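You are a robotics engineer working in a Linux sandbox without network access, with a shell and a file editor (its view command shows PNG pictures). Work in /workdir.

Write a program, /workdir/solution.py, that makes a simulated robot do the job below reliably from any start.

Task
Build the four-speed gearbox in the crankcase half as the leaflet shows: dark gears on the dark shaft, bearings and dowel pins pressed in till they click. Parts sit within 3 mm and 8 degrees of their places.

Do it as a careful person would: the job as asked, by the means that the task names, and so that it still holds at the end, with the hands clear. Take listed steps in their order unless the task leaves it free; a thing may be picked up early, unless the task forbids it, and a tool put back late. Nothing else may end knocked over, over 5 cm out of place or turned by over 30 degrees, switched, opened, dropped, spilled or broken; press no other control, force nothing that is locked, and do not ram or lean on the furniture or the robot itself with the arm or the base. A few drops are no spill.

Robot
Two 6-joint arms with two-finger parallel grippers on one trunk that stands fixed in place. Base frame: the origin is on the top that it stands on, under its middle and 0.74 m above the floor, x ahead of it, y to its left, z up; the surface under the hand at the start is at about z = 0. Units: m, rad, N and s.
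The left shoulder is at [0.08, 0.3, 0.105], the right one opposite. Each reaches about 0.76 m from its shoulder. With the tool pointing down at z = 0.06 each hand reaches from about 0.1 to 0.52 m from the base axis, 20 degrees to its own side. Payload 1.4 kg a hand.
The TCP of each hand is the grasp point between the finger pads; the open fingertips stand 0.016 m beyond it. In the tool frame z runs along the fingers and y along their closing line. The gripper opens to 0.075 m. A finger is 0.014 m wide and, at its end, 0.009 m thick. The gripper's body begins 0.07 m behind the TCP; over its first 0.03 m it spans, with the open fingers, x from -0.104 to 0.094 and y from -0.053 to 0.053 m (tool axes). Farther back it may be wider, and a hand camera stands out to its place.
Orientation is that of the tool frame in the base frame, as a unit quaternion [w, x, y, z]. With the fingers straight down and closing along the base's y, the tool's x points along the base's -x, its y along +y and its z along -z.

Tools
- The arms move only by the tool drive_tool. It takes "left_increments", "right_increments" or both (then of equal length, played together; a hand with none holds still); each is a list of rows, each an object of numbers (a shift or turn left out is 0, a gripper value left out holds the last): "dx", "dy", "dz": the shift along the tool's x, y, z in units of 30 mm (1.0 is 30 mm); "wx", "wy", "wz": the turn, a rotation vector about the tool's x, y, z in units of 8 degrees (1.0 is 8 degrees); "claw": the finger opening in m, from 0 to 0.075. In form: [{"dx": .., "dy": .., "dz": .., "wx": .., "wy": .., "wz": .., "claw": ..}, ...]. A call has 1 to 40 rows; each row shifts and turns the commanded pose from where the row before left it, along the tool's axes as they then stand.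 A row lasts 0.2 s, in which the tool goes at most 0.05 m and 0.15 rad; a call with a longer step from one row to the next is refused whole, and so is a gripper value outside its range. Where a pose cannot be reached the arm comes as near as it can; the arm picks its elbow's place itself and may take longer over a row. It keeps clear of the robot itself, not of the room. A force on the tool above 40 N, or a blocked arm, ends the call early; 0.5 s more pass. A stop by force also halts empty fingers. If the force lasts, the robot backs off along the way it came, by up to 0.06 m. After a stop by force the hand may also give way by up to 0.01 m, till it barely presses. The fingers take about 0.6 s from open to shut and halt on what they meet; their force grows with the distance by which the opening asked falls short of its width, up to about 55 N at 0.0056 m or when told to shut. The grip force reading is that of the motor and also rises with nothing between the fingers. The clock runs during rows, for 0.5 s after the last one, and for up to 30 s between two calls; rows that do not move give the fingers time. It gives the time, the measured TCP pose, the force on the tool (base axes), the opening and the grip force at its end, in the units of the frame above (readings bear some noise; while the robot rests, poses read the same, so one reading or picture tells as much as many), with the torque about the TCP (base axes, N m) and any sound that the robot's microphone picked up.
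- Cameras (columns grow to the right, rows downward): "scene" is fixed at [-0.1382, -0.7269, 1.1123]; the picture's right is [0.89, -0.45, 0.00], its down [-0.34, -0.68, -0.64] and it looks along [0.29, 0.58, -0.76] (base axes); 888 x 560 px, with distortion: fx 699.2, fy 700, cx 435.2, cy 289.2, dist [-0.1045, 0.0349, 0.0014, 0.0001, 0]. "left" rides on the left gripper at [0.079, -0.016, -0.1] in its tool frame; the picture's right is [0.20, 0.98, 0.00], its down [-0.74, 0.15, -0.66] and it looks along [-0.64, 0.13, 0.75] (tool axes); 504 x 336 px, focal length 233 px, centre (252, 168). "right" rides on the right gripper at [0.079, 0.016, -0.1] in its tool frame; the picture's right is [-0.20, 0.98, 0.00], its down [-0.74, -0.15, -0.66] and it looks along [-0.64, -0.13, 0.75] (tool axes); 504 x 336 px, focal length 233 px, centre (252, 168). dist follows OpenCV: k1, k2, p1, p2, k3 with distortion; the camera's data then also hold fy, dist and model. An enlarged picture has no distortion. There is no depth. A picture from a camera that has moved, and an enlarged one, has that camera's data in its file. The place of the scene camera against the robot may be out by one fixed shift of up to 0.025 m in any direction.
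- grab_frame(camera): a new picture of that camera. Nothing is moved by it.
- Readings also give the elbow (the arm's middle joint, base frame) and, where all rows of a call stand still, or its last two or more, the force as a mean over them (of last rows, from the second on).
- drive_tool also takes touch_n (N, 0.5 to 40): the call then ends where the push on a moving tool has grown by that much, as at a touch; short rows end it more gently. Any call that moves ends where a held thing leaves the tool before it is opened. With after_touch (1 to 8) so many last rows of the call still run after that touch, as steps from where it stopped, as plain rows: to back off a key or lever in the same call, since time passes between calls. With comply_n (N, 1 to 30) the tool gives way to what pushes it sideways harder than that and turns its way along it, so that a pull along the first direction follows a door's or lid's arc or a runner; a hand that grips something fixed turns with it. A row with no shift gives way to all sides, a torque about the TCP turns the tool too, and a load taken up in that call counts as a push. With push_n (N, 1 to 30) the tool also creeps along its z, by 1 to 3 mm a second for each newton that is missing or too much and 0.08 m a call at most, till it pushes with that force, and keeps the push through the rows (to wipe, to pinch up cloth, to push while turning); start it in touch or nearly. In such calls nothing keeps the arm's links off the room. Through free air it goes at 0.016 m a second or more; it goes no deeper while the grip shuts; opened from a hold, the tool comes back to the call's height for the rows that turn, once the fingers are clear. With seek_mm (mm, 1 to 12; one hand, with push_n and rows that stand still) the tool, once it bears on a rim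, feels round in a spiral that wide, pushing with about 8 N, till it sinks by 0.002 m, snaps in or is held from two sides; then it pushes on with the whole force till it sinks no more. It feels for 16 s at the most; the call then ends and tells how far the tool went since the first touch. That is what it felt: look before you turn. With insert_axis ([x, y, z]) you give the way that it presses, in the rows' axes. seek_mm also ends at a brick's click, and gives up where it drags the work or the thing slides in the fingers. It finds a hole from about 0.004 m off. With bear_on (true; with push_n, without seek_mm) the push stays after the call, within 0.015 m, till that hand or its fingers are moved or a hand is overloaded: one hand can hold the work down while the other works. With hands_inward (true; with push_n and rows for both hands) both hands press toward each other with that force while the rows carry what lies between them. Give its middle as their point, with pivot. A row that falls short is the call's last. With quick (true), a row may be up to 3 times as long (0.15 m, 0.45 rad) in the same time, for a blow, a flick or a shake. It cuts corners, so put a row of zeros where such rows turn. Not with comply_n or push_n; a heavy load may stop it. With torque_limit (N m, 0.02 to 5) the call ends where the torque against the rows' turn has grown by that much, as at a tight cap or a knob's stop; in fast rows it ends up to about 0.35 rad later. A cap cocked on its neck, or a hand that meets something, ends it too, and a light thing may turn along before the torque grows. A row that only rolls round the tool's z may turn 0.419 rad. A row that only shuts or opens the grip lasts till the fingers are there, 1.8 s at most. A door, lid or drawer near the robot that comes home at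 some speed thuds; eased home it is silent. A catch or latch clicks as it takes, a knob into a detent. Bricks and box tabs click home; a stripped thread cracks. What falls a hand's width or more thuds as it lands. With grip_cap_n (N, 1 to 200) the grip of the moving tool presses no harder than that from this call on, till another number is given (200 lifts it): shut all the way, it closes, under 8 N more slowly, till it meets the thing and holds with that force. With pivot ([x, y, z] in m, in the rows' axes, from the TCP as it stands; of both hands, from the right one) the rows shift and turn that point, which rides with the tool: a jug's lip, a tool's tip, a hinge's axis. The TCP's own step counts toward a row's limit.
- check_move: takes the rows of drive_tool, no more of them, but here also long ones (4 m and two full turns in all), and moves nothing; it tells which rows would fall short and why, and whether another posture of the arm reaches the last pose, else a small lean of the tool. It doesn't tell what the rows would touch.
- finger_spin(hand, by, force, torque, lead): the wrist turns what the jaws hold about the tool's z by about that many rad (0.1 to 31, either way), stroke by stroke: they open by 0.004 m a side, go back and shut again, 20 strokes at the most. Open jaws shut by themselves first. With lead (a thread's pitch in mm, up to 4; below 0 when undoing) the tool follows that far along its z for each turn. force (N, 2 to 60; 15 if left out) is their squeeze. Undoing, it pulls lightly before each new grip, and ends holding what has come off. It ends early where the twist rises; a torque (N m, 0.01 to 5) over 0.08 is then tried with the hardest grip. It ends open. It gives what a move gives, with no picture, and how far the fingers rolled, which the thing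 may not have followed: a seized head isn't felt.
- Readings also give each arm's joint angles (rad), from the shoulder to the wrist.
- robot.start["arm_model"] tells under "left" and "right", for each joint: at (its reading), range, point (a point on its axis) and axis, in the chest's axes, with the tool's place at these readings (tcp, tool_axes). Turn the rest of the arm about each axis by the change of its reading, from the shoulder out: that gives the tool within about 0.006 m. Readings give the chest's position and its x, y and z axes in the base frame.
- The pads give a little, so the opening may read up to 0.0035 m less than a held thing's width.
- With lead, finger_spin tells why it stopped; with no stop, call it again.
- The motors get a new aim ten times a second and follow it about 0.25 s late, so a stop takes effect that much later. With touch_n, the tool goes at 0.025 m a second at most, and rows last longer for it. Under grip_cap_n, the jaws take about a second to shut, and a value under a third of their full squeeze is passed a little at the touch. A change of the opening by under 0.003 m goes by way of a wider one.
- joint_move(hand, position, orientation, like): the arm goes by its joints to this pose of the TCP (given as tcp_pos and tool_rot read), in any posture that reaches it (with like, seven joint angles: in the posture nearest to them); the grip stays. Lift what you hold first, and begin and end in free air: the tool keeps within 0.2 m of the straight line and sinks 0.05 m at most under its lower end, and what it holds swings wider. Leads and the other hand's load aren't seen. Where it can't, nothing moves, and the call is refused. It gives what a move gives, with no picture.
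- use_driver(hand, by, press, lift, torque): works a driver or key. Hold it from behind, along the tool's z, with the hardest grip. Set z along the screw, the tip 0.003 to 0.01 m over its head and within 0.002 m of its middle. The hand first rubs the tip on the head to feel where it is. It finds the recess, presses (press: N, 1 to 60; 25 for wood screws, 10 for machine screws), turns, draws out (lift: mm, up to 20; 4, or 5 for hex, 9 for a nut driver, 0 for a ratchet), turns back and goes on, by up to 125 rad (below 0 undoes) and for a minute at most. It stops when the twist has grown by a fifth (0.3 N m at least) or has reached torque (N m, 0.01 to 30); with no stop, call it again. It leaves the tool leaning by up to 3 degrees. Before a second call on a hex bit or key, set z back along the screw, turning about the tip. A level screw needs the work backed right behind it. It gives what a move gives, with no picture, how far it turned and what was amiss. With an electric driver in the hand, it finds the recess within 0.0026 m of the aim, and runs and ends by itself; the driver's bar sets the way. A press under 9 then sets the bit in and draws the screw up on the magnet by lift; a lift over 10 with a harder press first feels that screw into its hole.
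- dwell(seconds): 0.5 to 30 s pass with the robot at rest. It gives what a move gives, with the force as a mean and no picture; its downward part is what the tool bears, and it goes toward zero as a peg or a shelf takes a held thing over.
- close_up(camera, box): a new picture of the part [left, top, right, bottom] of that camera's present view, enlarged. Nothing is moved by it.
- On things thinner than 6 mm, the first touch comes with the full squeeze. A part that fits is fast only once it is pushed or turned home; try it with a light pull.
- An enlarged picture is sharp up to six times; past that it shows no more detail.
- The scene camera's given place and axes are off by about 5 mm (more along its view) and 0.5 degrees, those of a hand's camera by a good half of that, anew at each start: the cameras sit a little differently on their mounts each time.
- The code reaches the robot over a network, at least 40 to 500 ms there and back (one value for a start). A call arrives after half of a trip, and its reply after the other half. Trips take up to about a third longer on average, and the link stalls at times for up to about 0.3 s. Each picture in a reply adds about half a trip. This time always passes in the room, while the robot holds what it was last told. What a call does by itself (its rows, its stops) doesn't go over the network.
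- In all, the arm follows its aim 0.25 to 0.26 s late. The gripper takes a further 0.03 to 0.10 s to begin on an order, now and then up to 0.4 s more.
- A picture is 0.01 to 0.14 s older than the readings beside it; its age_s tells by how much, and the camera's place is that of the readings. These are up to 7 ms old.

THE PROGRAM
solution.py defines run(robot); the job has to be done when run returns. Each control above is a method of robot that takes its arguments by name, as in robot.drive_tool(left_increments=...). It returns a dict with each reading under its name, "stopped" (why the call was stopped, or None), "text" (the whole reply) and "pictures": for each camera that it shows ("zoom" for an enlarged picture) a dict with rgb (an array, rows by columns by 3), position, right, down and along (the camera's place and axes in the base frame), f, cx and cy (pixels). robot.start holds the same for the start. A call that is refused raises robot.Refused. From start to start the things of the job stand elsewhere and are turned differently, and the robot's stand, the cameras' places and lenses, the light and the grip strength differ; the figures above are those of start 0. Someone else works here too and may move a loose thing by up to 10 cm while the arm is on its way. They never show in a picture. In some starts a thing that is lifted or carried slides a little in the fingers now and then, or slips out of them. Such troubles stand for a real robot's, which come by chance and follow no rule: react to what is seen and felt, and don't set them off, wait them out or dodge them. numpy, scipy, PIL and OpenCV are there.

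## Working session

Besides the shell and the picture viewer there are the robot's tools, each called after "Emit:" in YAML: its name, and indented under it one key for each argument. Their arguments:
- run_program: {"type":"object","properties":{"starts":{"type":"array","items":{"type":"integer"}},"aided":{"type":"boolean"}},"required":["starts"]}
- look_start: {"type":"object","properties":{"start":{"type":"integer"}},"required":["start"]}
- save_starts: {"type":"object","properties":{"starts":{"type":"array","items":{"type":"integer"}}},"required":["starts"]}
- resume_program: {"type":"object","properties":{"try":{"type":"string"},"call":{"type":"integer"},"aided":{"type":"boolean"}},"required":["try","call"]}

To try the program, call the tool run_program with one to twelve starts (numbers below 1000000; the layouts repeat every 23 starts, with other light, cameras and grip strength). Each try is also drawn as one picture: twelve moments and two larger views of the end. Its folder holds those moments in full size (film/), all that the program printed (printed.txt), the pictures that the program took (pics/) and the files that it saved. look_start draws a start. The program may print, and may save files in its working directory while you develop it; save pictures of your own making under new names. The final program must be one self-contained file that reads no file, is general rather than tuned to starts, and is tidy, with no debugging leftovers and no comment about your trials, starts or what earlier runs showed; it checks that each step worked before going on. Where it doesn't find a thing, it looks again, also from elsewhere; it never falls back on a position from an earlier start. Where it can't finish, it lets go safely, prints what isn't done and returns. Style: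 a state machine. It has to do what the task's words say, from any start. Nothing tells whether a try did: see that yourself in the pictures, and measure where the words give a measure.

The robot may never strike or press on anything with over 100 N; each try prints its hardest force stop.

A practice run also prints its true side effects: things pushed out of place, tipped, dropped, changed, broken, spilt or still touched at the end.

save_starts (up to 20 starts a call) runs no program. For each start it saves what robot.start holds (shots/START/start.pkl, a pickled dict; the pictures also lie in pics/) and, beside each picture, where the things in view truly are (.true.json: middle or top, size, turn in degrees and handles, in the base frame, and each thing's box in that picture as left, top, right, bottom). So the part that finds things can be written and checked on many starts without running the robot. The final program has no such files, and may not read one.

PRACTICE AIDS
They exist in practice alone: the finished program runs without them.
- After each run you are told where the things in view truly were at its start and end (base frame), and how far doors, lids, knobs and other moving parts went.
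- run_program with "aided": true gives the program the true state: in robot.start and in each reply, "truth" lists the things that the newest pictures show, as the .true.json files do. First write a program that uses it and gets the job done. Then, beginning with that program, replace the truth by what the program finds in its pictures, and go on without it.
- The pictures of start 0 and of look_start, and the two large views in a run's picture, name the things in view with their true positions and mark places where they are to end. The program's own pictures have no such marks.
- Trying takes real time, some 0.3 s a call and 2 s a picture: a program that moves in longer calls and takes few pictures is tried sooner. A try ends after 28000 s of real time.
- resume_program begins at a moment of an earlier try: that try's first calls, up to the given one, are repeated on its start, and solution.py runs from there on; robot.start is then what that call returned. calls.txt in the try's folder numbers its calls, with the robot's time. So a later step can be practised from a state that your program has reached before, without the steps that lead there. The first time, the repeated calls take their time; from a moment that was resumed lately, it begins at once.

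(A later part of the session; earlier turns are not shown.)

```bash
cd /workdir; cat src/i_hand.py; cat src/g_choice.py
```

```text
# ---------------------------------------------------------------- a hand at work

class Unseen(Interrupted):
    """A thing is not seen where it should be."""


class Hand(Arm):
    """An arm that knows the bench: it finds its way there, measures things with its camera and may hold a part."""
    CASE_SPREAD = [0.02, 0.02, 0.02, 4 * DEG, 4 * DEG, 6 * DEG]
    SPAN = 0.12

    def __init__(self, robot, name, bench):
        self.bench, self.barred = bench, []
        self.part = self.carried = None
        super().__init__(robot, name)

    @property
    def hold(self):
        return squared(self.carried, LEFT)

    @property
    def holding(self):
        return self.part is not None and self.opening > 4 * MM

    def send(self, rows):
        super().send(rows)
        if self.part is not None and not self.holding:
            raise Interrupted("the part has slipped out")

    def take(self, part):
        self.part, self.carried, self.load = part, inverse(self.tool) @ part.frame, part.kind.weight
        part.propped = False

    def part_with(self):
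        """Counts the part as no longer held, and gives it with the pose that it had in the fingers."""
        part, part.frame = self.part, self.tool @ self.carried
        self.part, self.carried, self.load = None, None, 0.0
        return part

    def let_go(self, rise):
        """Opens the fingers a little and lifts them off what they held."""
        self.ease()
        self.grip(self.opening + 2 * RELEASE_PLAY + 2 * MM)
        self.rise(rise)

    def rise(self, way, opening=None):
        """Takes the fingertips straight up."""
        stations = [self.joints, *ascent(self, self.tool, apply(self.tool, TIP * UP)[2] + way, TIP * UP)]
        if np.isnan(stations).any():
            raise Interrupted("out of reach")
        self.follow(paced(self, np.array(stations), np.full(len(stations), 5 * MM)), opening)

    def balls(self, opening=None):
        """Balls that cover the hand, also with its fingers at another opening, and what it holds."""
        balls = [hand_balls(self.side, width) for width in (self.opening, opening) if width is not None]
        return np.vstack(balls if self.part is None else [*balls, part_balls(self.part.shape, self.carried)])

    def travel(self, joints, opening=None):
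        """Goes to a posture. A part is carried low if all tall things are known; fingers move only in the clear."""
        if np.isnan(joints).any():
            raise Interrupted("out of reach")
        pivot, balls = TIP * UP if self.part is None else self.carried[:3, 3], self.balls(opening)
        path = route(self, self.bench, joints, balls, pivot, self.part is not None and self.bench.charted)
        if opening is not None and abs(opening - self.opening) > 2 * MM:
            first = np.argmax(np.minimum(clearance(self.bench, self.calibration.tool([self.joints, *path]), balls), 0.012))
            if first:
                self.follow(path[:first + 1])
                path = path[first - 1:] if first == len(path) else path[first:]
        self.follow(path, opening, rest=2)

    def overlook(self, point, turn=0.0):
        """Goes where the camera overlooks the bench round a point."""
        near_case = np.linalg.norm((point - self.bench.case[:3, 3])[:2]) < 0.25
        self.travel(vantage(self, point, 0.18 if near_case else 0.15, turn), WIDEST)

    def view(self, points, without=None):
        view = self.look(points)
        view.blockers += self.bench.blockers(without)
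        if self.part is not None and without is not self.part:
            view.blockers.append((self.part.shape, self.tool @ self.carried))
        return view

    def could_see(self, part):
        """Whether nothing on the bench should hide much of a part from the camera."""
        self.lens.pose, self.lens.blockers = self.tool @ self.mount, self.bench.blockers(part)
        outline, _ = part.shape.edges(apply(inverse(part.frame), self.lens.eye))
        return self.lens.sees(apply(part.frame, outline)).mean() > 0.65

    def sight_case(self, radius=0.012):
        """Corrects the calibration by a look at the case; tells whether it was seen."""
        case = self.bench.case
        view = self.view(box(case @ pose(CASE.middle), 0.08 + radius, 0))
        view.blockers = [blocker for blocker in view.blockers if blocker[0] is not CASE]
        fit = locate(view, CASE, case, self.CASE_SPREAD, radius)
        if fit.quality < 0.7:
            wider = locate(view, CASE, case, self.CASE_SPREAD, 1.5 * radius, 6,
                           starts=variants(view, CASE, case, 4 * DEG, 0.05))
            fit = max(fit, wider, key=lambda fit: fit.quality)
        if fit.quality < 0.56 or fit.count < 100:
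            return False
        self.learn(view, fit, case, [0.2 * MM] * 3 + [0.1 * DEG] * 3)
        return True

    def sight_loose(self, part, first):
        """Looks at a part on the bench and corrects its place and the calibration; gives the view if it is seen."""
        radius, spread = (0.025, [6 * MM] * 3 + [2 * DEG] * 2) if first else (7 * MM, [1.5 * MM] * 3 + [0.7 * DEG] * 2)
        if part.propped:
            self.sight_case()
        view = self.view(box(part.frame, part.shape.radius + radius, part.shape.height), part)
        starts = slewed(part, np.arange(-6, 7, 2) * DEG) if first and not part.standing else None
        if first and part.propped:
            starts, spread = variants(view, part.shape, part.frame, 6 * DEG, 0.04), FREE_SPREAD[:5]
        fit = locate(view, part.shape, part.frame, [*spread, 1], radius, starts=starts)
        if fit.quality < (0.5 if not part.kind.slight else 0.45 if first else 0.33) or fit.count < 25:
            return None
        if part.kind.slight and not part.propped:
            seen, resting = apply(np.array([fit.frame, part.resting(fit.frame)]), part.kind.grip * UP)
            fit.frame = pose(shift_to_level(view, seen, resting[2], (4 if first else 1.3) * MM)) @ fit.frame
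        if not part.propped:
            expected, firm = part.resting(fit.frame), part.standing and not part.kind.slight
            unmoved = first and firm and np.linalg.norm((expected - part.frame)[:2, 3]) < 0.015
            sway = 10 if not firm else 2 * DEG if part.in_holder else 0.4 * DEG
            expected[:2, 3] = part.frame[:2, 3]
            self.learn(view, fit, expected, [3 * MM if unmoved else 1] * 2 + [0.5 * MM, sway, sway, 10])
        part.frame, part.evidence = part.resting(fit.frame), outline_evidence(part, fit)
        return view

    def sight_held(self, points=()):
        """Measures how the part sits in the fingers, in which it may have slid; gives the view."""
        part = self.part
        view = self.view([*box(self.tool @ self.carried, part.shape.radius + 8 * MM, part.shape.height), *points], part)
        frame = self.tool @ self.carried
        fit = locate(view, part.shape, frame, [3 * MM] * 3 + [4 * DEG] * 2 + [1], 8 * MM)
        if fit.quality < 0.62:
            swung = self.tool @ pose(TIP * UP) @ about(1, np.arange(-24, 25, 6) * DEG) @ pose(-TIP * UP) @ self.carried
            wider = locate(view, part.shape, frame, [8 * MM] * 3 + [12 * DEG] * 2 + [1], 15 * MM, 5, starts=list(swung))
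            fit = wider if wider.quality > fit.quality + 0.08 else fit
        if fit.quality < 0.48 or fit.count < 25:
            raise Unseen("the part in the fingers")
        if part.kind.slight and lean(inverse(frame) @ fit.frame) < 8 * DEG:
            expected, seen = apply(np.array([frame, fit.frame]), part.shape.middle)
            fit.frame = pose(likeliest_shift(view, expected, seen, (1.5 if fit.quality > 0.64 else 6) * MM)) @ frame
        self.carried = inverse(self.tool) @ fit.frame
        view.blockers.append((part.shape, fit.frame))
        return view

    def sight_built(self, part, reach):
        """The pose of a part in the case, which may lean or sit up to reach above its place; None if it is not seen."""
        view = self.view(box(part.frame, part.shape.radius + 0.012, part.shape.height + reach), part)
        starts, long = list(raised(part.frame, np.arange(0, reach + MM, 8 * MM))), part.shape.height > 0.05
        if long:
            starts += [part.frame @ about(2, yaw) @ about(0, tip) @ about(2, -yaw)
                       for tip in (3 * DEG, 6 * DEG) for yaw in np.arange(8) * np.pi / 4]
        fit = locate(view, part.shape, part.frame, [2 * MM, 2 * MM, 6 * MM + reach / 4, 4 * DEG, 4 * DEG, 1], 7 * MM, 4,
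                     starts=starts)
        if fit.quality < 0.45 or fit.count < 25 or fit.frame[2, 3] < part.frame[2, 3] - (6 if long else 3.5) * MM:
            return None
        seated = long and fit.frame[2, 3] < part.frame[2, 3] + 3 * MM and measure_lean(view, part, fit.frame)
        return part.frame if seated else fit.frame


def shift_to_level(view, seen, height, doubt):
    """How far to move a point, which lies at seen give or take doubt along the line of sight, toward the height that
    it should have: the flatter the view, the less that height tells."""
    spread = doubt * unit(view.eye - seen)[2]
    return (view.on_plane(view.project(seen), height) - seen) * spread ** 2 / (spread ** 2 + MM ** 2)


def likeliest_shift(view, expected, seen, doubt):
    """How a held part has moved that lies at seen, give or take doubt along the line of sight: most likely hardly at
    all, or else straight up or down."""
    ways = np.arange(-15, 15, 0.1) * MM
    shifts = seen - expected + np.outer(ways, unit(seen - view.eye))
    misses = (shifts / (0.7 * MM)) ** 2
    costs = misses[:, :2].sum(1) + np.minimum(misses[:, 2], 4 + misses[:, 2] / 30) + (ways / doubt) ** 2
    return shifts[np.argmin(costs)]


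def measure_lean(view, part, guess):
    """Measures how a tall part leans whose foot sits in the case; tells whether it could."""
    blockers = view.blockers
    view.blockers = [blocker for blocker in blockers if blocker[1] is not part.frame]
    foot, top = part.frame[:3, 3], part.shape.height * UP

    def pinned(frame):
        return pose(foot, swing(frame[:3, 2], unit(apply(frame, top) - foot)) @ frame[:3, :3])
    spread = [0.3 * MM, 0.3 * MM, 0.7 * MM, 3 * DEG, 3 * DEG, 1]
    fits = [refine(view, part.shape, pinned(frame), spread, 4, upright(pinned(frame)))
            for _, frame in slide(view, part.shape, pinned(guess), 6 * MM, 3)]
    view.blockers = blockers
    fit = max(fits, key=lambda fit: fit.quality, default=Fit(part.frame))
    measured = fit.quality > 0.5 and fit.count >= 25
    if measured:
        part.frame = pinned(fit.frame)
    return measured
# ---------------------------------------------------------------- choosing how to handle a part

TILTS = np.array([-46, -40, -34, -28, -22, -16, -10, -5, 0, 5, 10, 15, 20, 25, 30, 34, 38, 42, 47, 52, 58]) * DEG
SPINS, LEAN = np.arange(-180, 180, 12) * DEG, 6.5 * DEG
PICK_PLAY, RELEASE_PLAY, MARGIN = 7 * MM, 4 * MM, 2.2 * MM
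LOOK_RISE, HOVER = 22 * MM, 5.5 * MM
AWKWARD, HOPELESS = 9.0, 60.0


def fingertips_at(point, tilt):
    """The tool frame that is tilted from straight down and has the lowest edge of its fingertips level with a point."""
    across = (-0.5 + 6 * np.sin(tilt)) * MM
    corner = max((TIP_BACK - across) * np.sin(tilt), (TIP_FRONT - across) * np.sin(tilt))
    return pose(point + corner * UP) @ about(1, -tilt) @ DOWN @ pose([-across, 0, -TIP])


def holds_of(part):
    """The poses in the tool frame that the part can have when it is gripped as it rests."""
    kind = part.kind
    if part.standing:
        return np.array([inverse(fingertips_at(kind.grip * UP, tilt)) for tilt in TILTS])
    lying = about(1, lean(part.frame)) if part.propped else kind.lying
    point = apply(lying, max(kind.grip + 2 * MM, kind.shape.height / 2) * UP)
    point[2] = point[2] - 4 * MM if part.propped else max(point[2] - 9 * MM, 2.4 * MM)
    return np.array([inverse(pose(point) @ about(2, turn) @ fingertips_at(np.zeros(3), tilt)) @ lying
                     for turn in (0, np.pi) for tilt in TILTS[TILTS > -30 * DEG]])


def cramped_holds(part):
    """More holds for a low part close to an arm's base: the hand leans to either side and stays a little back."""
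    lift = 0.7 * np.sin(LEAN) * (pick_opening(part.kind) / 2 + 5 * MM)
    point = np.array([0.13 * part.shape.radius, 0, part.kind.grip + lift])
    return np.array([inverse(pose(point) @ about(0, side * LEAN) @ fingertips_at(np.zeros(3), tilt))
                     for side in (-1, 1) for tilt in TILTS[TILTS < 20 * DEG]])


def pressing_holds(kind):
    """The same for a part whose top the lowest edge of the fingertips touches."""
    edges = np.interp(TILTS, [-4 * DEG, 4 * DEG], [TIP_BACK, TIP_FRONT])
    return np.array([inverse(pose(kind.shape.height * UP) @ about(1, -tilt) @ DOWN @ pose([-edge, 0, -TIP]))
                     for tilt, edge in zip(TILTS, edges)])


def pick_rise(part):
    """How far above its grip the hand stops to look at a part."""
    return (part.shape.height - part.kind.grip if part.standing else 2 * part.shape.radius) + LOOK_RISE


def pick_opening(kind):
    return min(kind.width + 2 * PICK_PLAY, WIDEST)


@dataclass
class Rating:
    """For each hold and each spin of a part: its frame, the cost, and how far above that frame the hand must stop."""
    frames: np.ndarray
    cost: np.ndarray
    short: np.ndarray


def rate(hand, seat, holds, opening, rise, sights, allowed, without=None):
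    """Rates the ways of holding a part at its seat. The hand may stop short of it by what is allowed, must be free to
    rise, and should see the sights."""
    seats = seat @ about(2, SPINS if stands(seat) else np.array([0, np.pi]))
    frames = seats @ inverse(holds)[:, None]
    joints, above_joints = hand.joints_for(frames), hand.joints_for(raised(frames, rise))
    room = np.minimum(joint_room(joints), joint_room(above_joints))
    for barred in hand.barred:
        room[np.linalg.norm((frames - barred)[..., :3, :] * [1, 1, 1, 20], axis=(-1, -2)) < 0.6] = -1
    cost, short = np.full(room.shape, np.inf), np.zeros(room.shape)
    columns, balls = near(hand.bench.columns(without), seat[None, :3, 3], 0.22), hand_balls(hand.side, opening)
    blockers = [(shape, inverse(frame)) for shape, frame in hand.bench.blockers(without)
                if np.linalg.norm(frame[:2, 3] - seat[:2, 3]) < 0.15]
    for index in zip(*np.nonzero(room > 0.03)):
        beside, above = gaps(columns, moved_balls(frames[index], balls))
        stops = [max(0.0, np.where(beside < margin, MARGIN - above, 0).max()) for margin in (MARGIN, 0.0)]
        spare = self_room(hand.side, np.array([joints[index], above_joints[index]]), balls).min()
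        if stops[1] > allowed or spare < -3 * MM:
            continue
        tight = stops[0] > allowed
        short[index] = stops[int(tight)]
        crowding = np.exp(-clearances(columns, beside, above + short[index]) / (6 * MM)).sum()
        camera = raised(frames[index], rise) @ hand.mount
        bearings = apply(inverse(camera), sights)
        hidden = np.any([(np.abs(bearings[:, :2]) > bearings[:, 2:] * [1.0, 0.68]).any(1)] + [
            shape.hides(apply(back, sights), apply(back, camera[:3, 3]), -MM) for shape, back in blockers], 0)
        cramped = 5 * np.exp(-spare / (6 * MM)) + np.exp((joints[index][0] - 1.3) / 0.09)
        twisted = (joints[index][5] / 2.5) ** 2 + (joints[index][4] - np.pi / 2) ** 2
        cost[index] = (3 * crowding + 10 * tight + 3 * short[index] / allowed + 4 * hidden.mean() + cramped + twisted
                       + 2 * np.exp(-room[index] / 0.06))
    return Rating(seats, cost, short)


def rate_loose(hand, part, holds, without, allowed=1.5 * MM):
    """Rates picking a part from where it rests on the bench, or setting it down there."""
    sights = apply(part.frame, circle(part.shape.drums[0][0], part.shape.height, np.inf)[0])
    allowed += 2.5 * MM * part.propped
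    return rate(hand, part.seat, holds, pick_opening(part.kind), pick_rise(part), sights, allowed, without)


def rate_step(hand, step, holds, slack=0.0):
    """Rates putting a part into its place in the case."""
    mouth = apply(CASE.spot(step.hole, step.entry), circle(8 * MM, 0, np.inf)[0])
    sights = apply(hand.bench.case, np.vstack([mouth, CASE.rim[0][::20]]))
    return rate(hand, hand.bench.case @ step.spot, holds, KINDS[step.kind].width + 2 * RELEASE_PLAY,
                step.depth + LOOK_RISE, sights, step.leeway + slack)


@dataclass
class Plan:
    """Which hand takes which part, how the part is spun and held there, and the stop on the bench if it needs one."""
    hand: Arm
    part: Part
    spin: np.ndarray
    hold: np.ndarray
    cost: float
    stop: Part = None

    @property
    def pick(self):
        return self.part.seat @ self.spin @ inverse(self.hold)


def combine(hand, part, holds, pick, put, final):
    """The cheapest plan that picks and puts with one and the same hold; the final put wants the hand near upright."""
    tilts = np.arctan2(-holds[:, 0, 2], -holds[:, 2, 2])
    awkward = ((tilts - 8 * DEG) / (18 * DEG)) ** 2 + final * (tilts / (30 * DEG)) ** 6 + 2 * (holds[:, 1, 2] / LEAN) ** 2
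    costs = pick.cost.min(1) + put.cost.min(1) + part.standing * awkward
    best = np.argmin(costs)
    return Plan(hand, part, inverse(part.seat) @ pick.frames[np.argmin(pick.cost[best])], holds[best], costs[best])


def stops_for(bench, part):
    """The part as it could be set down on free places between the arms; a lying one also turned in steps."""
    case = bench.case[:3, 3]
    places = grid((0.18, case[1] - 0.35), (0.44, case[1] + 0.35))[::4, ::4].reshape(-1, 3)
    reach = np.array([np.linalg.norm(places - arm.foot[:3, 3], axis=1) for arm in bench.arms])
    span = part.shape.radius if part.standing else part.shape.height / 2
    costs = reach.max(0) + (reach.min(0) < 0.19) + np.exp((span - bench.room(places, part)) / 0.02)
    stops = []
    for _ in range(3):
        place = places[np.argmin(costs)]
        costs = np.where(np.linalg.norm(places - place, axis=1) < 0.05, np.inf, costs)
        stops.append(Part(part.name, pose(place), part.evidence))
        if not part.standing:
            stops += [Part(part.name, pose(place) @ turn @ part.kind.lying, part.evidence)
                      for turn in about(2, np.arange(0, 360, 30) * DEG)]
    return stops


def drop_allowed(part):
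    """From how high a part may be let go on the bench."""
    return 0.025 if part.standing and not part.kind.tall else 2.5 * MM


def holds_for(bench, part):
    cramped = min(np.linalg.norm((part.place - arm.foot[:3, 3])[:2]) for arm in bench.arms) < 0.125
    low = part.tidy and part.shape.height < 0.03
    return np.vstack([holds_of(part), cramped_holds(part)]) if cramped and low else holds_of(part)


def plan_step(bench, step, parts, current, early=False):
    """The best way to bring one of these parts to its place, if need be by way of a stop on the bench; a part that is
    fetched early goes no farther than that."""
    puts = {}

    def direct(hand, part, without):
        holds = holds_for(bench, part)
        key = hand, holds.tobytes()
        if key not in puts:
            puts[key] = rate_step(hand, step, holds)
        return combine(hand, part, holds, rate_loose(hand, part, holds, without), puts[key], True)
    plans = [] if early else [direct(hand, part, part) for hand in bench.arms for part in parts]
    for part in parts if all(plan.cost > AWKWARD for plan in plans) else []:
        holds = holds_for(bench, part)
        picks = {hand: rate_loose(hand, part, holds, part) for hand in bench.arms}
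        for stop in stops_for(bench, part):
            onward = min(direct(hand, stop, part).cost for hand in bench.arms)
            for hand, pick in picks.items():
                plan = combine(hand, part, holds, pick, rate_loose(hand, stop, holds, part, drop_allowed(stop)), False)
                plan.cost, plan.stop = 0.6 * plan.cost + onward + 3, stop
                plans.append(plan)
    return min(plans, key=lambda plan: plan.cost + 0.5 * (plan.hand is not current))


def pick_cost(bench, part):
    return min(rate_loose(hand, part, holds_of(part), part).cost.min() for hand in bench.arms)


def hemmed_in(bench, steps):
    """The loose parts that the growing gearbox will make much harder to pick."""
    kinds, found = [step.kind for step in steps], []
    for part in bench.loose:
        if not part.in_holder and np.linalg.norm(part.place - apply(bench.case, CASE.middle)) < 0.17:
            earlier = steps[:kinds.index(part.name)]
            with bench.changed([other for other in bench.loose if other.name in kinds[:len(earlier)]], earlier):
                later = pick_cost(bench, part)
            if later > 5 and later > pick_cost(bench, part) + 2:
                found.append(part)
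    return found


def in_the_way(bench, part):
    """The loose parts that make a part much harder to pick."""
    cost, found = pick_cost(bench, part), []
    for other in bench.loose if cost > 4.5 else []:
        if other is not part and not other.in_holder and np.linalg.norm(other.place - part.place) < 0.13:
            with bench.changed([other]):
                if pick_cost(bench, part) < cost - (3 if other.kind.tall else 8):
                    found.append(other)
    return found
```

```bash
cd /workdir; sed -n 1,300p src/j_job.py
```

```text
# ---------------------------------------------------------------- the job

class State(Enum):
    SURVEY = auto()
    SEARCH = auto()
    CHOOSE = auto()
    APPROACH = auto()
    GRASP = auto()
    CARRY = auto()
    ALIGN = auto()
    ENTER = auto()
    INSERT = auto()
    RELEASE = auto()
    PRESS = auto()
    CHECK = auto()
    SET_DOWN = auto()
    INSPECT = auto()
    STRAIGHTEN = auto()
    RESEAT = auto()
    RECOVER = auto()
    RETIRE = auto()
    DONE = auto()


class Job:
    """The state machine: each state is a method that returns the next state."""
    FOLDED = (-0.6, -0.3, 1.1, 1.5)
    OUT_OF_VIEW = [(-1.8, 0.12, 1.4, 1.25), FOLDED, (0.4, 0.12, 1.4, 1.25)]
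    TAPS = [radius * MM * np.array([np.cos(2.4 * tap), np.sin(2.4 * tap), 0])
            for tap, radius in enumerate([0, 0, 1.2, 1.4, 1.6, 1.8, 2.0, 2.3, 2.6, 2.9, 3.2, 3.5])]
    PATIENCE = 14

    def __init__(self, robot):
        self.robot, self.bench = robot, Bench()
        self.hands = self.bench.arms = [Hand(robot, name, self.bench) for name in ("left", "right")]
        self.lookout = Lookout(robot, self.bench)
        self.steps, self.placed, self.refuted, self.loosened, self.faults = leaflet_steps(), [], [], [], []
        self.hand = self.plan = self.goal = self.unseen = self.askew = self.broken_off = None
        self.tries = self.taps = self.setbacks = self.presses = 0
        self.lost, self.short, self.sure = {}, 0.0, False

    def run(self):
        state = State.SURVEY
        while state is not State.DONE:
            try:
                state = getattr(self, state.name.lower())()
            except (Interrupted, ValueError, self.robot.Refused):
                self.tries += 1
                self.broken_off = self.broken_off if state is State.RECOVER else state
                state = State.RECOVER if self.tries < 2 * self.PATIENCE else State.DONE
        for fault in [f"{step.kind} ({step.hole}) is not in place" for step in self.steps] + self.faults:
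            print(f"Not done: {fault}.")

    @property
    def step(self):
        return self.steps[0]

    # ---- the two arms

    def park(self, posture=FOLDED):
        """Brings both arms to a posture well above the bench."""
        joints = np.array([*posture, np.pi / 2, 0])
        for hand in sorted(self.hands, key=lambda hand: hand is not self.hand):
            if np.abs(hand.joints - joints).max() > 0.1:
                self.hand = hand
                hand.travel(joints)
        self.hand = None

    def use(self, hand):
        """Makes this the working hand; on its first use it takes its bearings from the case."""
        if hand is not self.hand:
            self.park()
            self.hand = hand
        if hand.calibration.learnt_at is None:
            hand.overlook(apply(self.bench.case, CASE.middle))
            hand.find_fingers()
            hand.sight_case(0.05)
            hand.sight_case()

    # ---- finding things

    def wanted(self):
        return [step.kind for step in self.steps]

    def missing(self, strict=False):
        """The kinds of which too few are known; strictly, a lost part counts only where it is seen convincingly."""
        found = [part.name for part in self.bench.loose if convincing(part) or not (strict and part.name in self.lost)]
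        return [name for name in KINDS if found.count(name) < self.wanted().count(name)]

    def doubted(self, find):
        """Whether closer looks have twice refuted such a find."""
        return sum(find.name == part.name and np.linalg.norm(find.place - part.place) < 0.01 for part in self.refuted) > 1

    def take_stock(self, finds):
        """Adds finds to the loose parts, keeping as many of each kind as are still wanted."""
        bench, finds = self.bench, [find for find in finds if not self.doubted(find)]
        if all(name in self.missing() for name in IN_HOLDER):
            pair = paired([find for find in finds if find.in_holder])
            finds = [find for find in finds if not find.in_holder] + pair
            if pair:
                along = about(2, heading(pair[1].place - pair[0].place))
                bench.holder = pose(pair[0].place) @ along @ pose([0.082, -0.012, 0])
        finds = [find for find in finds if not any(
            part.in_holder and np.linalg.norm(find.place - part.place) < 0.02 for part in bench.loose)]
        parts = distinct(bench.loose + finds)
        bench.loose = [part for name in KINDS
                       for part in [part for part in parts if part.name == name][:self.wanted().count(name)]]

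    def from_hand(self, middle, turn=0.0, beyond=0.0):
        """Takes the nearer hand over a place, or beyond it for a steeper view; gives that hand and the place."""
        self.use(min(self.hands, key=lambda hand: np.linalg.norm(middle - hand.foot[:3, 3]) - 0.12 * (hand is self.hand)))
        try:
            self.hand.overlook(middle + [beyond, 0, 0], turn)
        except Interrupted:
            self.hand.anchor()
        return self.hand, [middle]

    def rounds(self):
        """Ever wider rounds of looks, each a camera and the places that it looks at: where the part was lost and into
        the case, from the scene camera, and from the hands at whatever has not been seen yet and behind the case."""
        case, clue = apply(self.bench.case, CASE.middle) * [1, 1, 0], self.lost.get(self.step.kind)
        places = grid((0.06, case[1] - 0.45), (0.62, case[1] + 0.42))[::5, ::5].reshape(-1, 3)
        self.unseen = places = places[self.bench.room(places) > 5 * MM]
        clues = [] if clue is None else [clue, case] if np.linalg.norm(clue - case) < 0.25 else [clue]
        for middle, turn in product(clues, (0, 0.9, -0.9)):
            yield self.from_hand(middle, turn)
        for posture in self.OUT_OF_VIEW:
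            self.park(posture)
            yield self.lookout, self.lookout.tiles()
        for turn in (0, 0.6):
            middle = case
            while len(self.unseen) > 2:
                gains = (np.linalg.norm(self.unseen - self.unseen[:, None], axis=-1) < 0.11).sum(1)
                middle = self.unseen[np.argmax(gains / (0.5 + np.linalg.norm(self.unseen - middle, axis=1)))]
                self.unseen = self.unseen[np.linalg.norm(self.unseen - middle, axis=1) > 0.05]
                yield self.from_hand(middle, turn)
            for side in (-0.06, 0.06):
                yield self.from_hand(case + [0.1, side, 0], turn * np.sign(side), 0.1)
            self.unseen = places

    def survey(self):
        """Finds the case and the card, with the arms swung out of the scene camera's way."""
        for posture in self.OUT_OF_VIEW:
            self.park(posture)
            if self.lookout.find_case() and self.lookout.find_card():
                return State.SEARCH
        return State.RETIRE if self.bench.card is None else State.SEARCH

    def scan(self, camera, middle):
        """The missing parts that a camera shows round a place."""
        def look(points):
            view = camera.look(points)
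            view.blockers += self.bench.fixed_blockers()
            return view
        view, unseen = look(box(pose(middle), camera.SPAN, 0.04)), self.unseen
        self.unseen = unseen[~(view.sees(unseen) & view.sees(unseen + 0.02 * UP) & (np.abs(unseen - middle).max(1) < 0.17))]
        hunted = {name for name, clue in self.lost.items()
                  if camera is not self.lookout and clue is not None and np.linalg.norm(clue - middle) < 0.25}
        return detect(look, view, grid(middle - 0.18, middle + 0.18), self.bench, self.missing(strict=True),
                      set(self.wanted()), set(self.lost), hunted)

    def search(self):
        """Looks for the parts that are not yet known: at first for all of them, later for those that are needed next."""
        first = self.unseen is None
        if not first:
            self.lost.setdefault(self.step.kind, None)
        for number, (camera, middles) in enumerate(self.rounds()):
            self.take_stock([find for middle in middles for find in self.scan(camera, middle)])
            missing = self.missing(strict=number < 5)
            if not missing or not (first or self.step.kind in missing):
                break
            self.lost = {name: None for name in missing if KINDS[name].shape.height > 0.05} | self.lost
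        return State.CHOOSE if first or self.candidates() else State.RETIRE

    def refute(self, part, place):
        """Forgets a part that is not as it seemed to be."""
        self.bench.loose = [other for other in self.bench.loose
                            if other is not part and not (part.in_holder and other.in_holder)]
        self.refuted.append(Part(part.name, pose(place)))
        self.lost[part.name] = place

    def candidates(self):
        return [part for part in self.bench.loose if part.name == self.step.kind]

    # ---- fetching a part

    def choose(self):
        """Picks the part, the hand and the hold for the next step."""
        if not self.steps:
            return State.INSPECT
        self.tries += 1
        if self.tries > self.PATIENCE:
            return State.RETIRE
        if not self.candidates():
            return State.SEARCH
        self.plan = plan_step(self.bench, self.step, self.candidates(), self.hand)
        if self.tries < 6:
            self.plan = self.clearing() or self.plan
        if self.plan.cost > HOPELESS:
            if not self.unbar():
                self.refute(self.plan.part, self.plan.part.place)
            return State.CHOOSE
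        self.use(self.plan.hand)
        return State.APPROACH

    def clearing(self):
        """A plan to move another loose part away first, if there is one that stands in the hand's way or, before the
        first shaft goes in, one that the gearbox would hem in."""
        parts = in_the_way(self.bench, self.plan.part)
        for part in parts + (hemmed_in(self.bench, self.steps) if self.step.kind == "main shaft" else []):
            plan = plan_step(self.bench, self.steps[self.wanted().index(part.name)], [part], self.hand, early=True)
            if plan.cost < HOPELESS:
                return plan
        return None

    def unbar(self):
        """Forgets which tool poses have failed; tells whether there were any."""
        barred = any(hand.barred for hand in self.hands)
        for hand in self.hands:
            hand.barred = []
        return barred

    def approach(self):
        """Goes above the part and makes sure that it is there and of the right kind."""
        hand, part = self.hand, self.plan.part
        hand.anchor()
        hand.travel(hand.joints_for(raised(self.plan.pick, pick_rise(part))), pick_opening(part.kind))
        place = part.place
        view = hand.sight_loose(part, first=True)
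        others = [] if view is None else [examine(view, rival) for rival in rivals(view, part, set(self.wanted()))]
        others = [other for other in others if other.evidence > 1.1 * part.evidence]
        if view is None or others:
            self.refute(part, place)
            self.take_stock(others)
            return State.SEARCH if part.name in self.missing() else State.CHOOSE
        if np.linalg.norm(part.place - place) > 0.015:
            return State.CHOOSE
        if not hand.reaches(self.plan.pick):
            raise Interrupted("the robot would be in its own way")
        return State.GRASP

    def grasp(self):
        """Brings the fingers round the part, grips it and lifts it."""
        hand, plan, part = self.hand, self.plan, self.plan.part
        tips, rise = TIP * UP, pick_rise(part) - 0.014
        hand.line(raised(plan.pick, rise))
        hand.centre(tips, apply(raised(plan.pick, rise), tips), 0, (1.5 * MM, 4 * MM))
        hand.line(raised(plan.pick, 4 * MM), stride=0.007)
        if hand.could_see(part) and hand.sight_loose(part, first=False) is None:
            if part.propped:
                self.refute(part, part.place)
            raise Unseen("the part between the fingers")
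        hand.centre(tips, apply(plan.pick, tips), 0, (1 * MM, 0.8 * MM))
        hand.grip(0)
        if not -4.5 * MM < hand.opening - part.kind.width < (4.5 if part.shape.teeth else 1.5) * MM:
            raise Interrupted("the grip is not the part's width")
        self.bench.loose.remove(part)
        self.goal, self.taps, self.setbacks = None, 0, 0
        hand.take(part)
        hand.rise(LOOK_RISE)
        with suppress(Unseen):
            hand.sight_held()
        return State.CARRY if plan.stop is None else State.SET_DOWN

    def set_down(self):
        """Puts the held part on a free place on the bench, to be gripped anew."""
        hand, part = self.hand, self.hand.part
        options = []
        for stop in [self.plan.stop or part, *stops_for(self.bench, part)]:
            rating = rate_loose(hand, stop, hand.hold[None], part, 0.1)
            costs = rating.cost[0] + 30 * (rating.short[0] > drop_allowed(stop)) + 5 * (stop is not self.plan.stop)
            options += zip(costs, rating.frames, rating.short[0])
        _, self.goal, short = min(options, key=lambda option: option[0])
        hand.travel(hand.joints_for(self.tool_at(short + LOOK_RISE)))
        with suppress(Unseen):
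            hand.sight_held()
        hand.line(self.tool_at(short + 4 * MM), stride=6 * MM)
        hand.line(self.tool_at(short - 3 * MM), stride=2 * MM, free=False)
        part.frame = Part(part.name, self.goal).resting(hand.part_with().frame)
        self.bench.loose.append(part)
        hand.let_go(pick_rise(part))
        return State.CHOOSE

    # ---- building it in

    def tool_at(self, height, centre=None):
        """The tool frame that has the held part this high above its goal, and over another centre if one is given."""
        frame = raised(self.goal, height)
        if centre is not None:
            frame[:2, 3] = centre[:2]
        return frame @ inverse(self.hand.hold)

    def height(self):
        """How far the held part's foot is above its goal."""
        return (self.hand.tool @ self.hand.carried - self.goal)[2, 3]

    def shaft(self, hole):
        return next(part for part in self.bench.built if part.name == hole + " shaft")

    def mouth(self):
```

```bash
cd /workdir; sed -n 300,600p src/j_job.py
```

```text
    def mouth(self):
        """The middle of the hole's rim or of the shaft's end."""
        if self.step.threaded:
            shaft = self.shaft(self.step.hole)
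            return apply(shaft.frame, shaft.shape.height * UP)
        return apply(self.goal, self.step.depth * UP)

    def lookout_frame(self):
        """Where the hand stops above the mouth: aside, so as to see a shaft's end or to keep off tall neighbours."""
        hand, frame = self.hand, self.tool_at(self.step.depth + LOOK_RISE)
        if self.step.threaded:
            away = unit((self.mouth() - (frame @ hand.mount)[:3, 3]) * [1, 1, 0])
            shifts = np.outer([1, 0.5, 0], away * (hand.part.shape.radius - 8 * MM))
        else:
            shifts = np.vstack([np.zeros(3), circle(0.01, 0, np.inf)[0]])
        frames = np.array([pose(shift) @ frame for shift in shifts])
        clear = np.minimum(clearance(self.bench, frames, hand.balls()), 8 * MM if self.step.threaded else 0.02)
        return frames[np.argmax(clear + np.minimum(joint_room(hand.joints_for(frames)), 0.02))]

    def carry(self):
        """Takes the part above its place, and measures the case, the hold and the shaft anew."""
        hand, step, hold = self.hand, self.step, self.hand.hold
        rating = rate_step(hand, step, hold[None], 1.5 * MM)
        turning = 0 if self.goal is None else np.linalg.norm(rating.frames - self.goal, axis=(1, 2))
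        spin = np.argmin(rating.cost[0] + 2 * turning)
        if rating.cost[0, spin] > HOPELESS:
            return State.SET_DOWN
        self.goal, self.short = rating.frames[spin], rating.short[0, spin]
        hand.travel(hand.joints_for(self.lookout_frame()))
        if not hand.sight_case():
            raise Unseen("the case")
        view = hand.sight_held(box(pose(self.mouth()), 0.012, -0.02))
        if np.linalg.norm(twist_between(hold, hand.hold) * np.repeat([1, 0.04], 3)) > 3 * MM and self.tries < self.PATIENCE:
            self.tries += 1
            return State.CARRY
        if step.threaded:
            measure_lean(view, self.shaft(step.hole), self.shaft(step.hole).frame)
        if np.linalg.norm((apply(hand.tool, hand.hold[:3, 3]) - self.mouth())[:2]) > 5 * MM:
            hand.line(self.tool_at(step.depth + LOOK_RISE - 5 * MM, self.mouth()))
        hand.line(self.tool_at(step.depth + HOVER, self.mouth()), stride=6 * MM)
        return State.ALIGN

    def align(self):
        """Brings the held part over the mouth; after a miss it aims a little to one side."""
        hand, target = self.hand, self.mouth() + self.TAPS[self.taps]
        hand.centre(hand.hold[:3, 3], target, HOVER, (1.5 * MM, 2.5 * MM))
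        for look in range(3):
            if not hand.sight_case():
                raise Unseen("the case")
            if look == 0 and self.taps:
                hand.sight_held()
            before = hand.tool
            hand.centre(hand.hold[:3, 3], target, HOVER, (0.6 * MM, 2.5 * MM))
            if np.linalg.norm(twist_between(before, hand.tool)[:3]) < 2 * MM:
                break
        return State.ENTER

    def enter(self):
        """Lowers the part gently and feels whether it goes in."""
        hand, step, foot, mouth = self.hand, self.step, self.hand.hold[:3, 3], self.mouth()
        entered = step.depth - np.clip(0.6 * (step.depth - self.short + MARGIN), 1.7 * MM, 2.5 * MM)
        hand.clicked = False
        for depth in (7 * MM, 10 * MM, 13 * MM):
            hand.lower(foot, mouth[2] - depth)
            if self.height() < entered:
                return State.INSERT
            if hand.force[2] > 4:
                break
        return self.back_off()

    def back_off(self):
        """Lifts a part off the rim that it has met, for another try."""
        hand = self.hand
        hand.lower(hand.hold[:3, 3], self.mouth()[2] + HOVER)
        self.taps += 1
        if self.taps == len(self.TAPS):
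            raise Interrupted("the part does not enter")
        if self.taps % 3 and not self.step.threaded:
            return State.ALIGN
        hand.rise(LOOK_RISE - HOVER)
        return State.CARRY

    def insert(self):
        """Takes the part down as far as the hand can follow it."""
        hand, step, slight = self.hand, self.step, self.hand.part.kind.slight
        if step.threaded:
            hand.line(self.tool_at(step.depth - 0.016, self.mouth()), stride=4 * MM, free=False)
        if not step.pressed:
            hand.line(self.tool_at(self.short - 2 * MM * (self.short < MM)), stride=5 * MM, free=False)
        elif self.short < 2 * MM:
            hand.press(gently=slight)
        elif slight:
            for height in (2 * MM, -0.5 * MM, -3 * MM):
                if self.height() > 4 * MM:
                    hand.lower(hand.hold[:3, 3], self.goal[2, 3] + height)
        if slight and not hand.clicked and self.height() > 4.5 * MM:
            return self.back_off()
        if not step.threaded and not step.pressed and self.height() > self.short + 3 * MM:
            hand.bear(10)
            hand.ease()
            if self.height() > self.short + 3 * MM:
                raise Interrupted("the shaft sticks")
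        return State.RELEASE

    def count_as_built(self, part, sure):
        """Notes a part as in its place; sure tells that it was felt to go in and, if it is a pressed one, heard."""
        part.frame = pose(self.goal[:3, 3], upright(part.frame)[:3, :3])
        self.bench.built.append(part)
        self.sure, self.presses = sure, 0

    def release(self):
        """Lets go of the part, and notes how far above its home that was."""
        hand, step, self.short = self.hand, self.step, self.height()
        self.count_as_built(hand.part_with(), hand.clicked or not step.pressed)
        hand.let_go(max(step.depth - self.short, 0) + pick_rise(self.bench.built[-1]) - 8 * MM)
        return State.CHECK if self.sure else State.PRESS

    def fingers_on(self, part, seat, holds, opening, rise, penalties):
        """Takes the hand that is best for it above a part in the case; gives the tool frame for that part's seat."""
        sights = apply(self.bench.case, CASE.rim[0][::20])
        ratings = [rate(hand, seat, holds, opening, rise, sights, 3 * MM, part) for hand in self.hands]
        costs = np.array([rating.cost + penalties + 3 * (hand is not self.hand) for hand, rating in zip(self.hands, ratings)])
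        which, hold, spin = np.unravel_index(np.argmin(costs), costs.shape)
        if not np.isfinite(costs.min()):
            raise Interrupted("there is no room for the hand")
        hand, frame = self.hands[which], ratings[which].frames[spin] @ inverse(holds[hold])
        self.use(hand)
        hand.travel(hand.joints_for(raised(frame, rise)), opening)
        if not hand.sight_case():
            hand.barred.append(frame)
            raise Unseen("the case")
        return frame

    def push_home(self, step, part, rise):
        """Presses on a part, which may sit up to rise above its home, with the fingertips."""
        opening, tips = 0.021 if step.threaded else 0.0 if part.kind.tall else 0.012, TIP * UP
        frame = self.fingers_on(part, self.bench.case @ step.spot, pressing_holds(part.kind), opening, rise + 0.012,
                                (TILTS[:, None] / (12 * DEG)) ** 2)
        hand = self.hand
        hand.clicked = False
        try:
            hand.line(raised(frame, rise), free=False)
            hand.centre(tips, apply(frame, tips), rise, (1 * MM, 2.5 * MM), free=False)
            if step.threaded:
                hand.line(frame, stride=5 * MM, free=False)
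            else:
                hand.lower(tips, apply(frame, tips)[2])
            hand.press()
        finally:
            self.sure = self.sure or hand.clicked
        hand.rise(rise + 5 * MM)

    def press(self):
        """Presses the part home."""
        part = self.bench.built[-1]
        self.presses += 1
        self.push_home(self.step, part, self.step.depth)
        self.hand.rise(0.02)
        self.hand.travel(self.hand.joints, pick_opening(part.kind))
        return State.CHECK

    def check(self):
        """Looks whether the part is home, if need be from other sides too."""
        hand, step, part = self.hand, self.step, self.bench.built[-1]
        felt, seen = self.sure and (step.pressed or step.threaded and self.short < 2.5 * MM), None
        for turn in (None, 0.6, -0.6):
            if turn is not None:
                hand.overlook(part.place, turn)
            seen = hand.sight_built(part, step.depth) if hand.sight_case() else None
            if seen is not None or felt:
                break
        if seen is None and not felt and (part.kind.tall or not self.sure):
            self.lost[part.name] = self.bench.built.pop().place
            return State.SEARCH
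        high = seen is not None and (seen - part.frame)[2, 3] > (7 if step.threaded else 3) * MM
        if not felt and (high or step.pressed):
            if self.presses < (2 if step.threaded else 3):
                return State.PRESS
            self.faults.append(f"{step.kind} ({step.hole}) {'seems to sit high' if high else 'was not heard to click'}")
        self.placed.append((self.steps.pop(0), part))
        self.tries, self.presses = 0, 0
        self.unbar()
        return State.CHOOSE

    # ---- finishing

    def inspect(self):
        """Looks whether the two stacks, the kick shaft and the drum still stand in their places, and straight."""
        self.use(self.hand or self.hands[0])
        hand, offsets = self.hand, []
        unseen = [(step, part) for step, part in self.placed if part.name in ("bronze bush", "kick shaft", "shift drum")]
        for turn in np.roll([0.5, -0.5, 0], self.presses + self.tries):
            if unseen:
                hand.overlook(apply(self.bench.case, CASE.middle), turn)
            for step, part in list(unseen) if unseen and hand.sight_case() else []:
                seen, seat = hand.sight_built(part, 0), self.bench.case @ step.spot
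                if seen is not None:
                    unseen.remove((step, part))
                    offsets.append(((apply(seen, part.shape.middle) - seat[:3, 3]) * [1, 1, 0], part, seat))
        if not offsets:
            raise Unseen("the gearbox")
        for step, part in unseen:
            if part.kind.tall:
                return self.redo(step, part)
        self.askew = max(offsets, key=lambda entry: np.linalg.norm(entry[0]))
        if np.linalg.norm(self.askew[0]) > (1.6 if self.presses < 3 else 2.6) * MM:
            if self.presses < 6:
                return State.STRAIGHTEN
            self.faults.append(f"{self.askew[1].name} stands askew")
        if not any(hand.popped for hand in self.hands) or self.presses >= 6:
            return State.RETIRE
        self.loosened = [(step, part) for step, part in self.placed if part.kind.tall]
        return State.RESEAT

    def redo(self, step, part):
        """Takes up a step again whose part has left its place."""
        self.placed.remove((step, part))
        self.bench.built.remove(part)
        self.steps.append(step)
        self.lost[part.name] = part.place
        return State.SEARCH

    def reseat(self):
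        """After something was heard to pop out of its seat, presses the shafts and the pins home once more."""
        for hand in self.hands:
            hand.popped = False
        while self.loosened:
            self.push_home(*self.loosened.pop(0), 6 * MM)
        self.presses += 1
        return State.INSPECT

    def straighten(self):
        """Grips a leaning part where it stands, brings it upright and lets go."""
        (offset, part, seat), tips = self.askew, TIP * UP
        self.presses += 1
        across = np.cos(heading(seat[:2, 0]) + SPINS - heading(offset)) ** 2
        aside = pose(offset * max(part.kind.grip / part.shape.middle[2], 1))
        frame = self.fingers_on(part, aside @ seat, holds_of(part), pick_opening(part.kind), pick_rise(part),
                                6 * across + ((TILTS[:, None] - 8 * DEG) / (18 * DEG)) ** 2)
        hand, rise = self.hand, pick_rise(part) - 0.014
        hand.line(raised(frame, rise))
        hand.centre(tips, apply(frame, tips), rise, (1.5 * MM, 4 * MM))
        hand.line(raised(frame, 2 * MM), stride=0.007)
        hand.sight_case()
        hand.grip(0)
        hand.line(inverse(aside) @ frame, stride=3 * MM, free=False)
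        hand.centre(tips, apply(inverse(aside) @ frame, tips), 0, (0.6 * MM, 5 * MM), tries=3, free=False)
        hand.grip(pick_opening(part.kind))
        hand.rise(pick_rise(part))
        return State.INSPECT

    def recover(self):
        """Frees the hand after a move was broken off, and goes on from what it still holds."""
        hand, state = self.hand, self.broken_off
        if hand is None:
            return State.SURVEY if self.bench.card is None else State.CHOOSE
        with suppress(Interrupted):
            hand.send([{}])
        slipped = hand.part is not None and not hand.holding
        if slipped:
            part = hand.part_with()
            if self.goal is not None and self.plan.stop is None and np.linalg.norm((part.frame - self.goal)[:2, 3]) < 8 * MM:
                self.count_as_built(part, False)
            else:
                self.lost[part.name] = part.place
        elif state in (State.APPROACH, State.GRASP) and hand.part is None:
            hand.barred.append(self.plan.pick)
        elif hand.holding and self.goal is not None:
            hand.barred.append(self.tool_at(0))
        if not hand.holding:
            hand.grip(hand.opening + 2 * RELEASE_PLAY if hand.opening > 4 * MM else 0.024)
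        with suppress(Interrupted):
            hand.rise(0.03)
        hand.anchor()
        self.taps = 0
        if hand.holding:
            self.setbacks += 1
            return State.CARRY if self.plan.stop is None and self.setbacks < 3 else State.SET_DOWN
        if state is State.RETIRE or self.tries > self.PATIENCE:
            return State.RETIRE
        if self.bench.card is None:
            return State.SURVEY
        if len(self.bench.built) > len(self.placed):
            return State.CHECK
        return State.SEARCH if slipped else State.RESEAT if self.loosened else State.CHOOSE

    def retire(self):
        self.park()
        return State.DONE


def run(robot):
    Job(robot).run()
```

```bash
cd /workdir; (cd dev; time python3 r77.py); ls runs/025_start77 | head -30; tail -n 60 runs/025_start77/calls.txt | cut -c1-200 | head -5
```

```text
joints [-0.29 -0.77  2.76  0.36  1.39 -0.2 ] tool [ 271.1 -355.    45.7]
23.21742569404544 [('dowel pin', array([ 279.2, -355.1,    0. ]))] 18
goal [ 1.03 -0.12  2.4   0.04  1.57 -0.  ] 0.3797597426613372
slack 3.0 jr 0.35 clear [ 0.  8.  7. 10. 20. 33. 35. 35. 35. 35. 36. 36. 36. 36. 36. 36. 37. 37. 37. 38. 38. 38. 38. 38.] self [14. 17. 16. 10.  9.  8.  7.  6.  5.  5.  6.  7.]
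    [[279, -355, 17], [289, -357, 55], [279, -350, 80], [278, -338, 80], [278, -324, 80], [276, -308, 80], [275, -292, 80], [274, -275, 80], [273, -257, 80], [272, -238, 80]]
calls.txt
film
film.png
log.txt
ov
pics
printed.txt
solution.py
state18.pkl
state19.pkl
777 1951.2 s close_up
778 1957.5 s drive_tool
779 1957.5 s close_up
780 1963.2 s drive_tool
781 1963.3 s close_up
real	0m2.942s
user	0m3.072s
sys	0m0.060s
```

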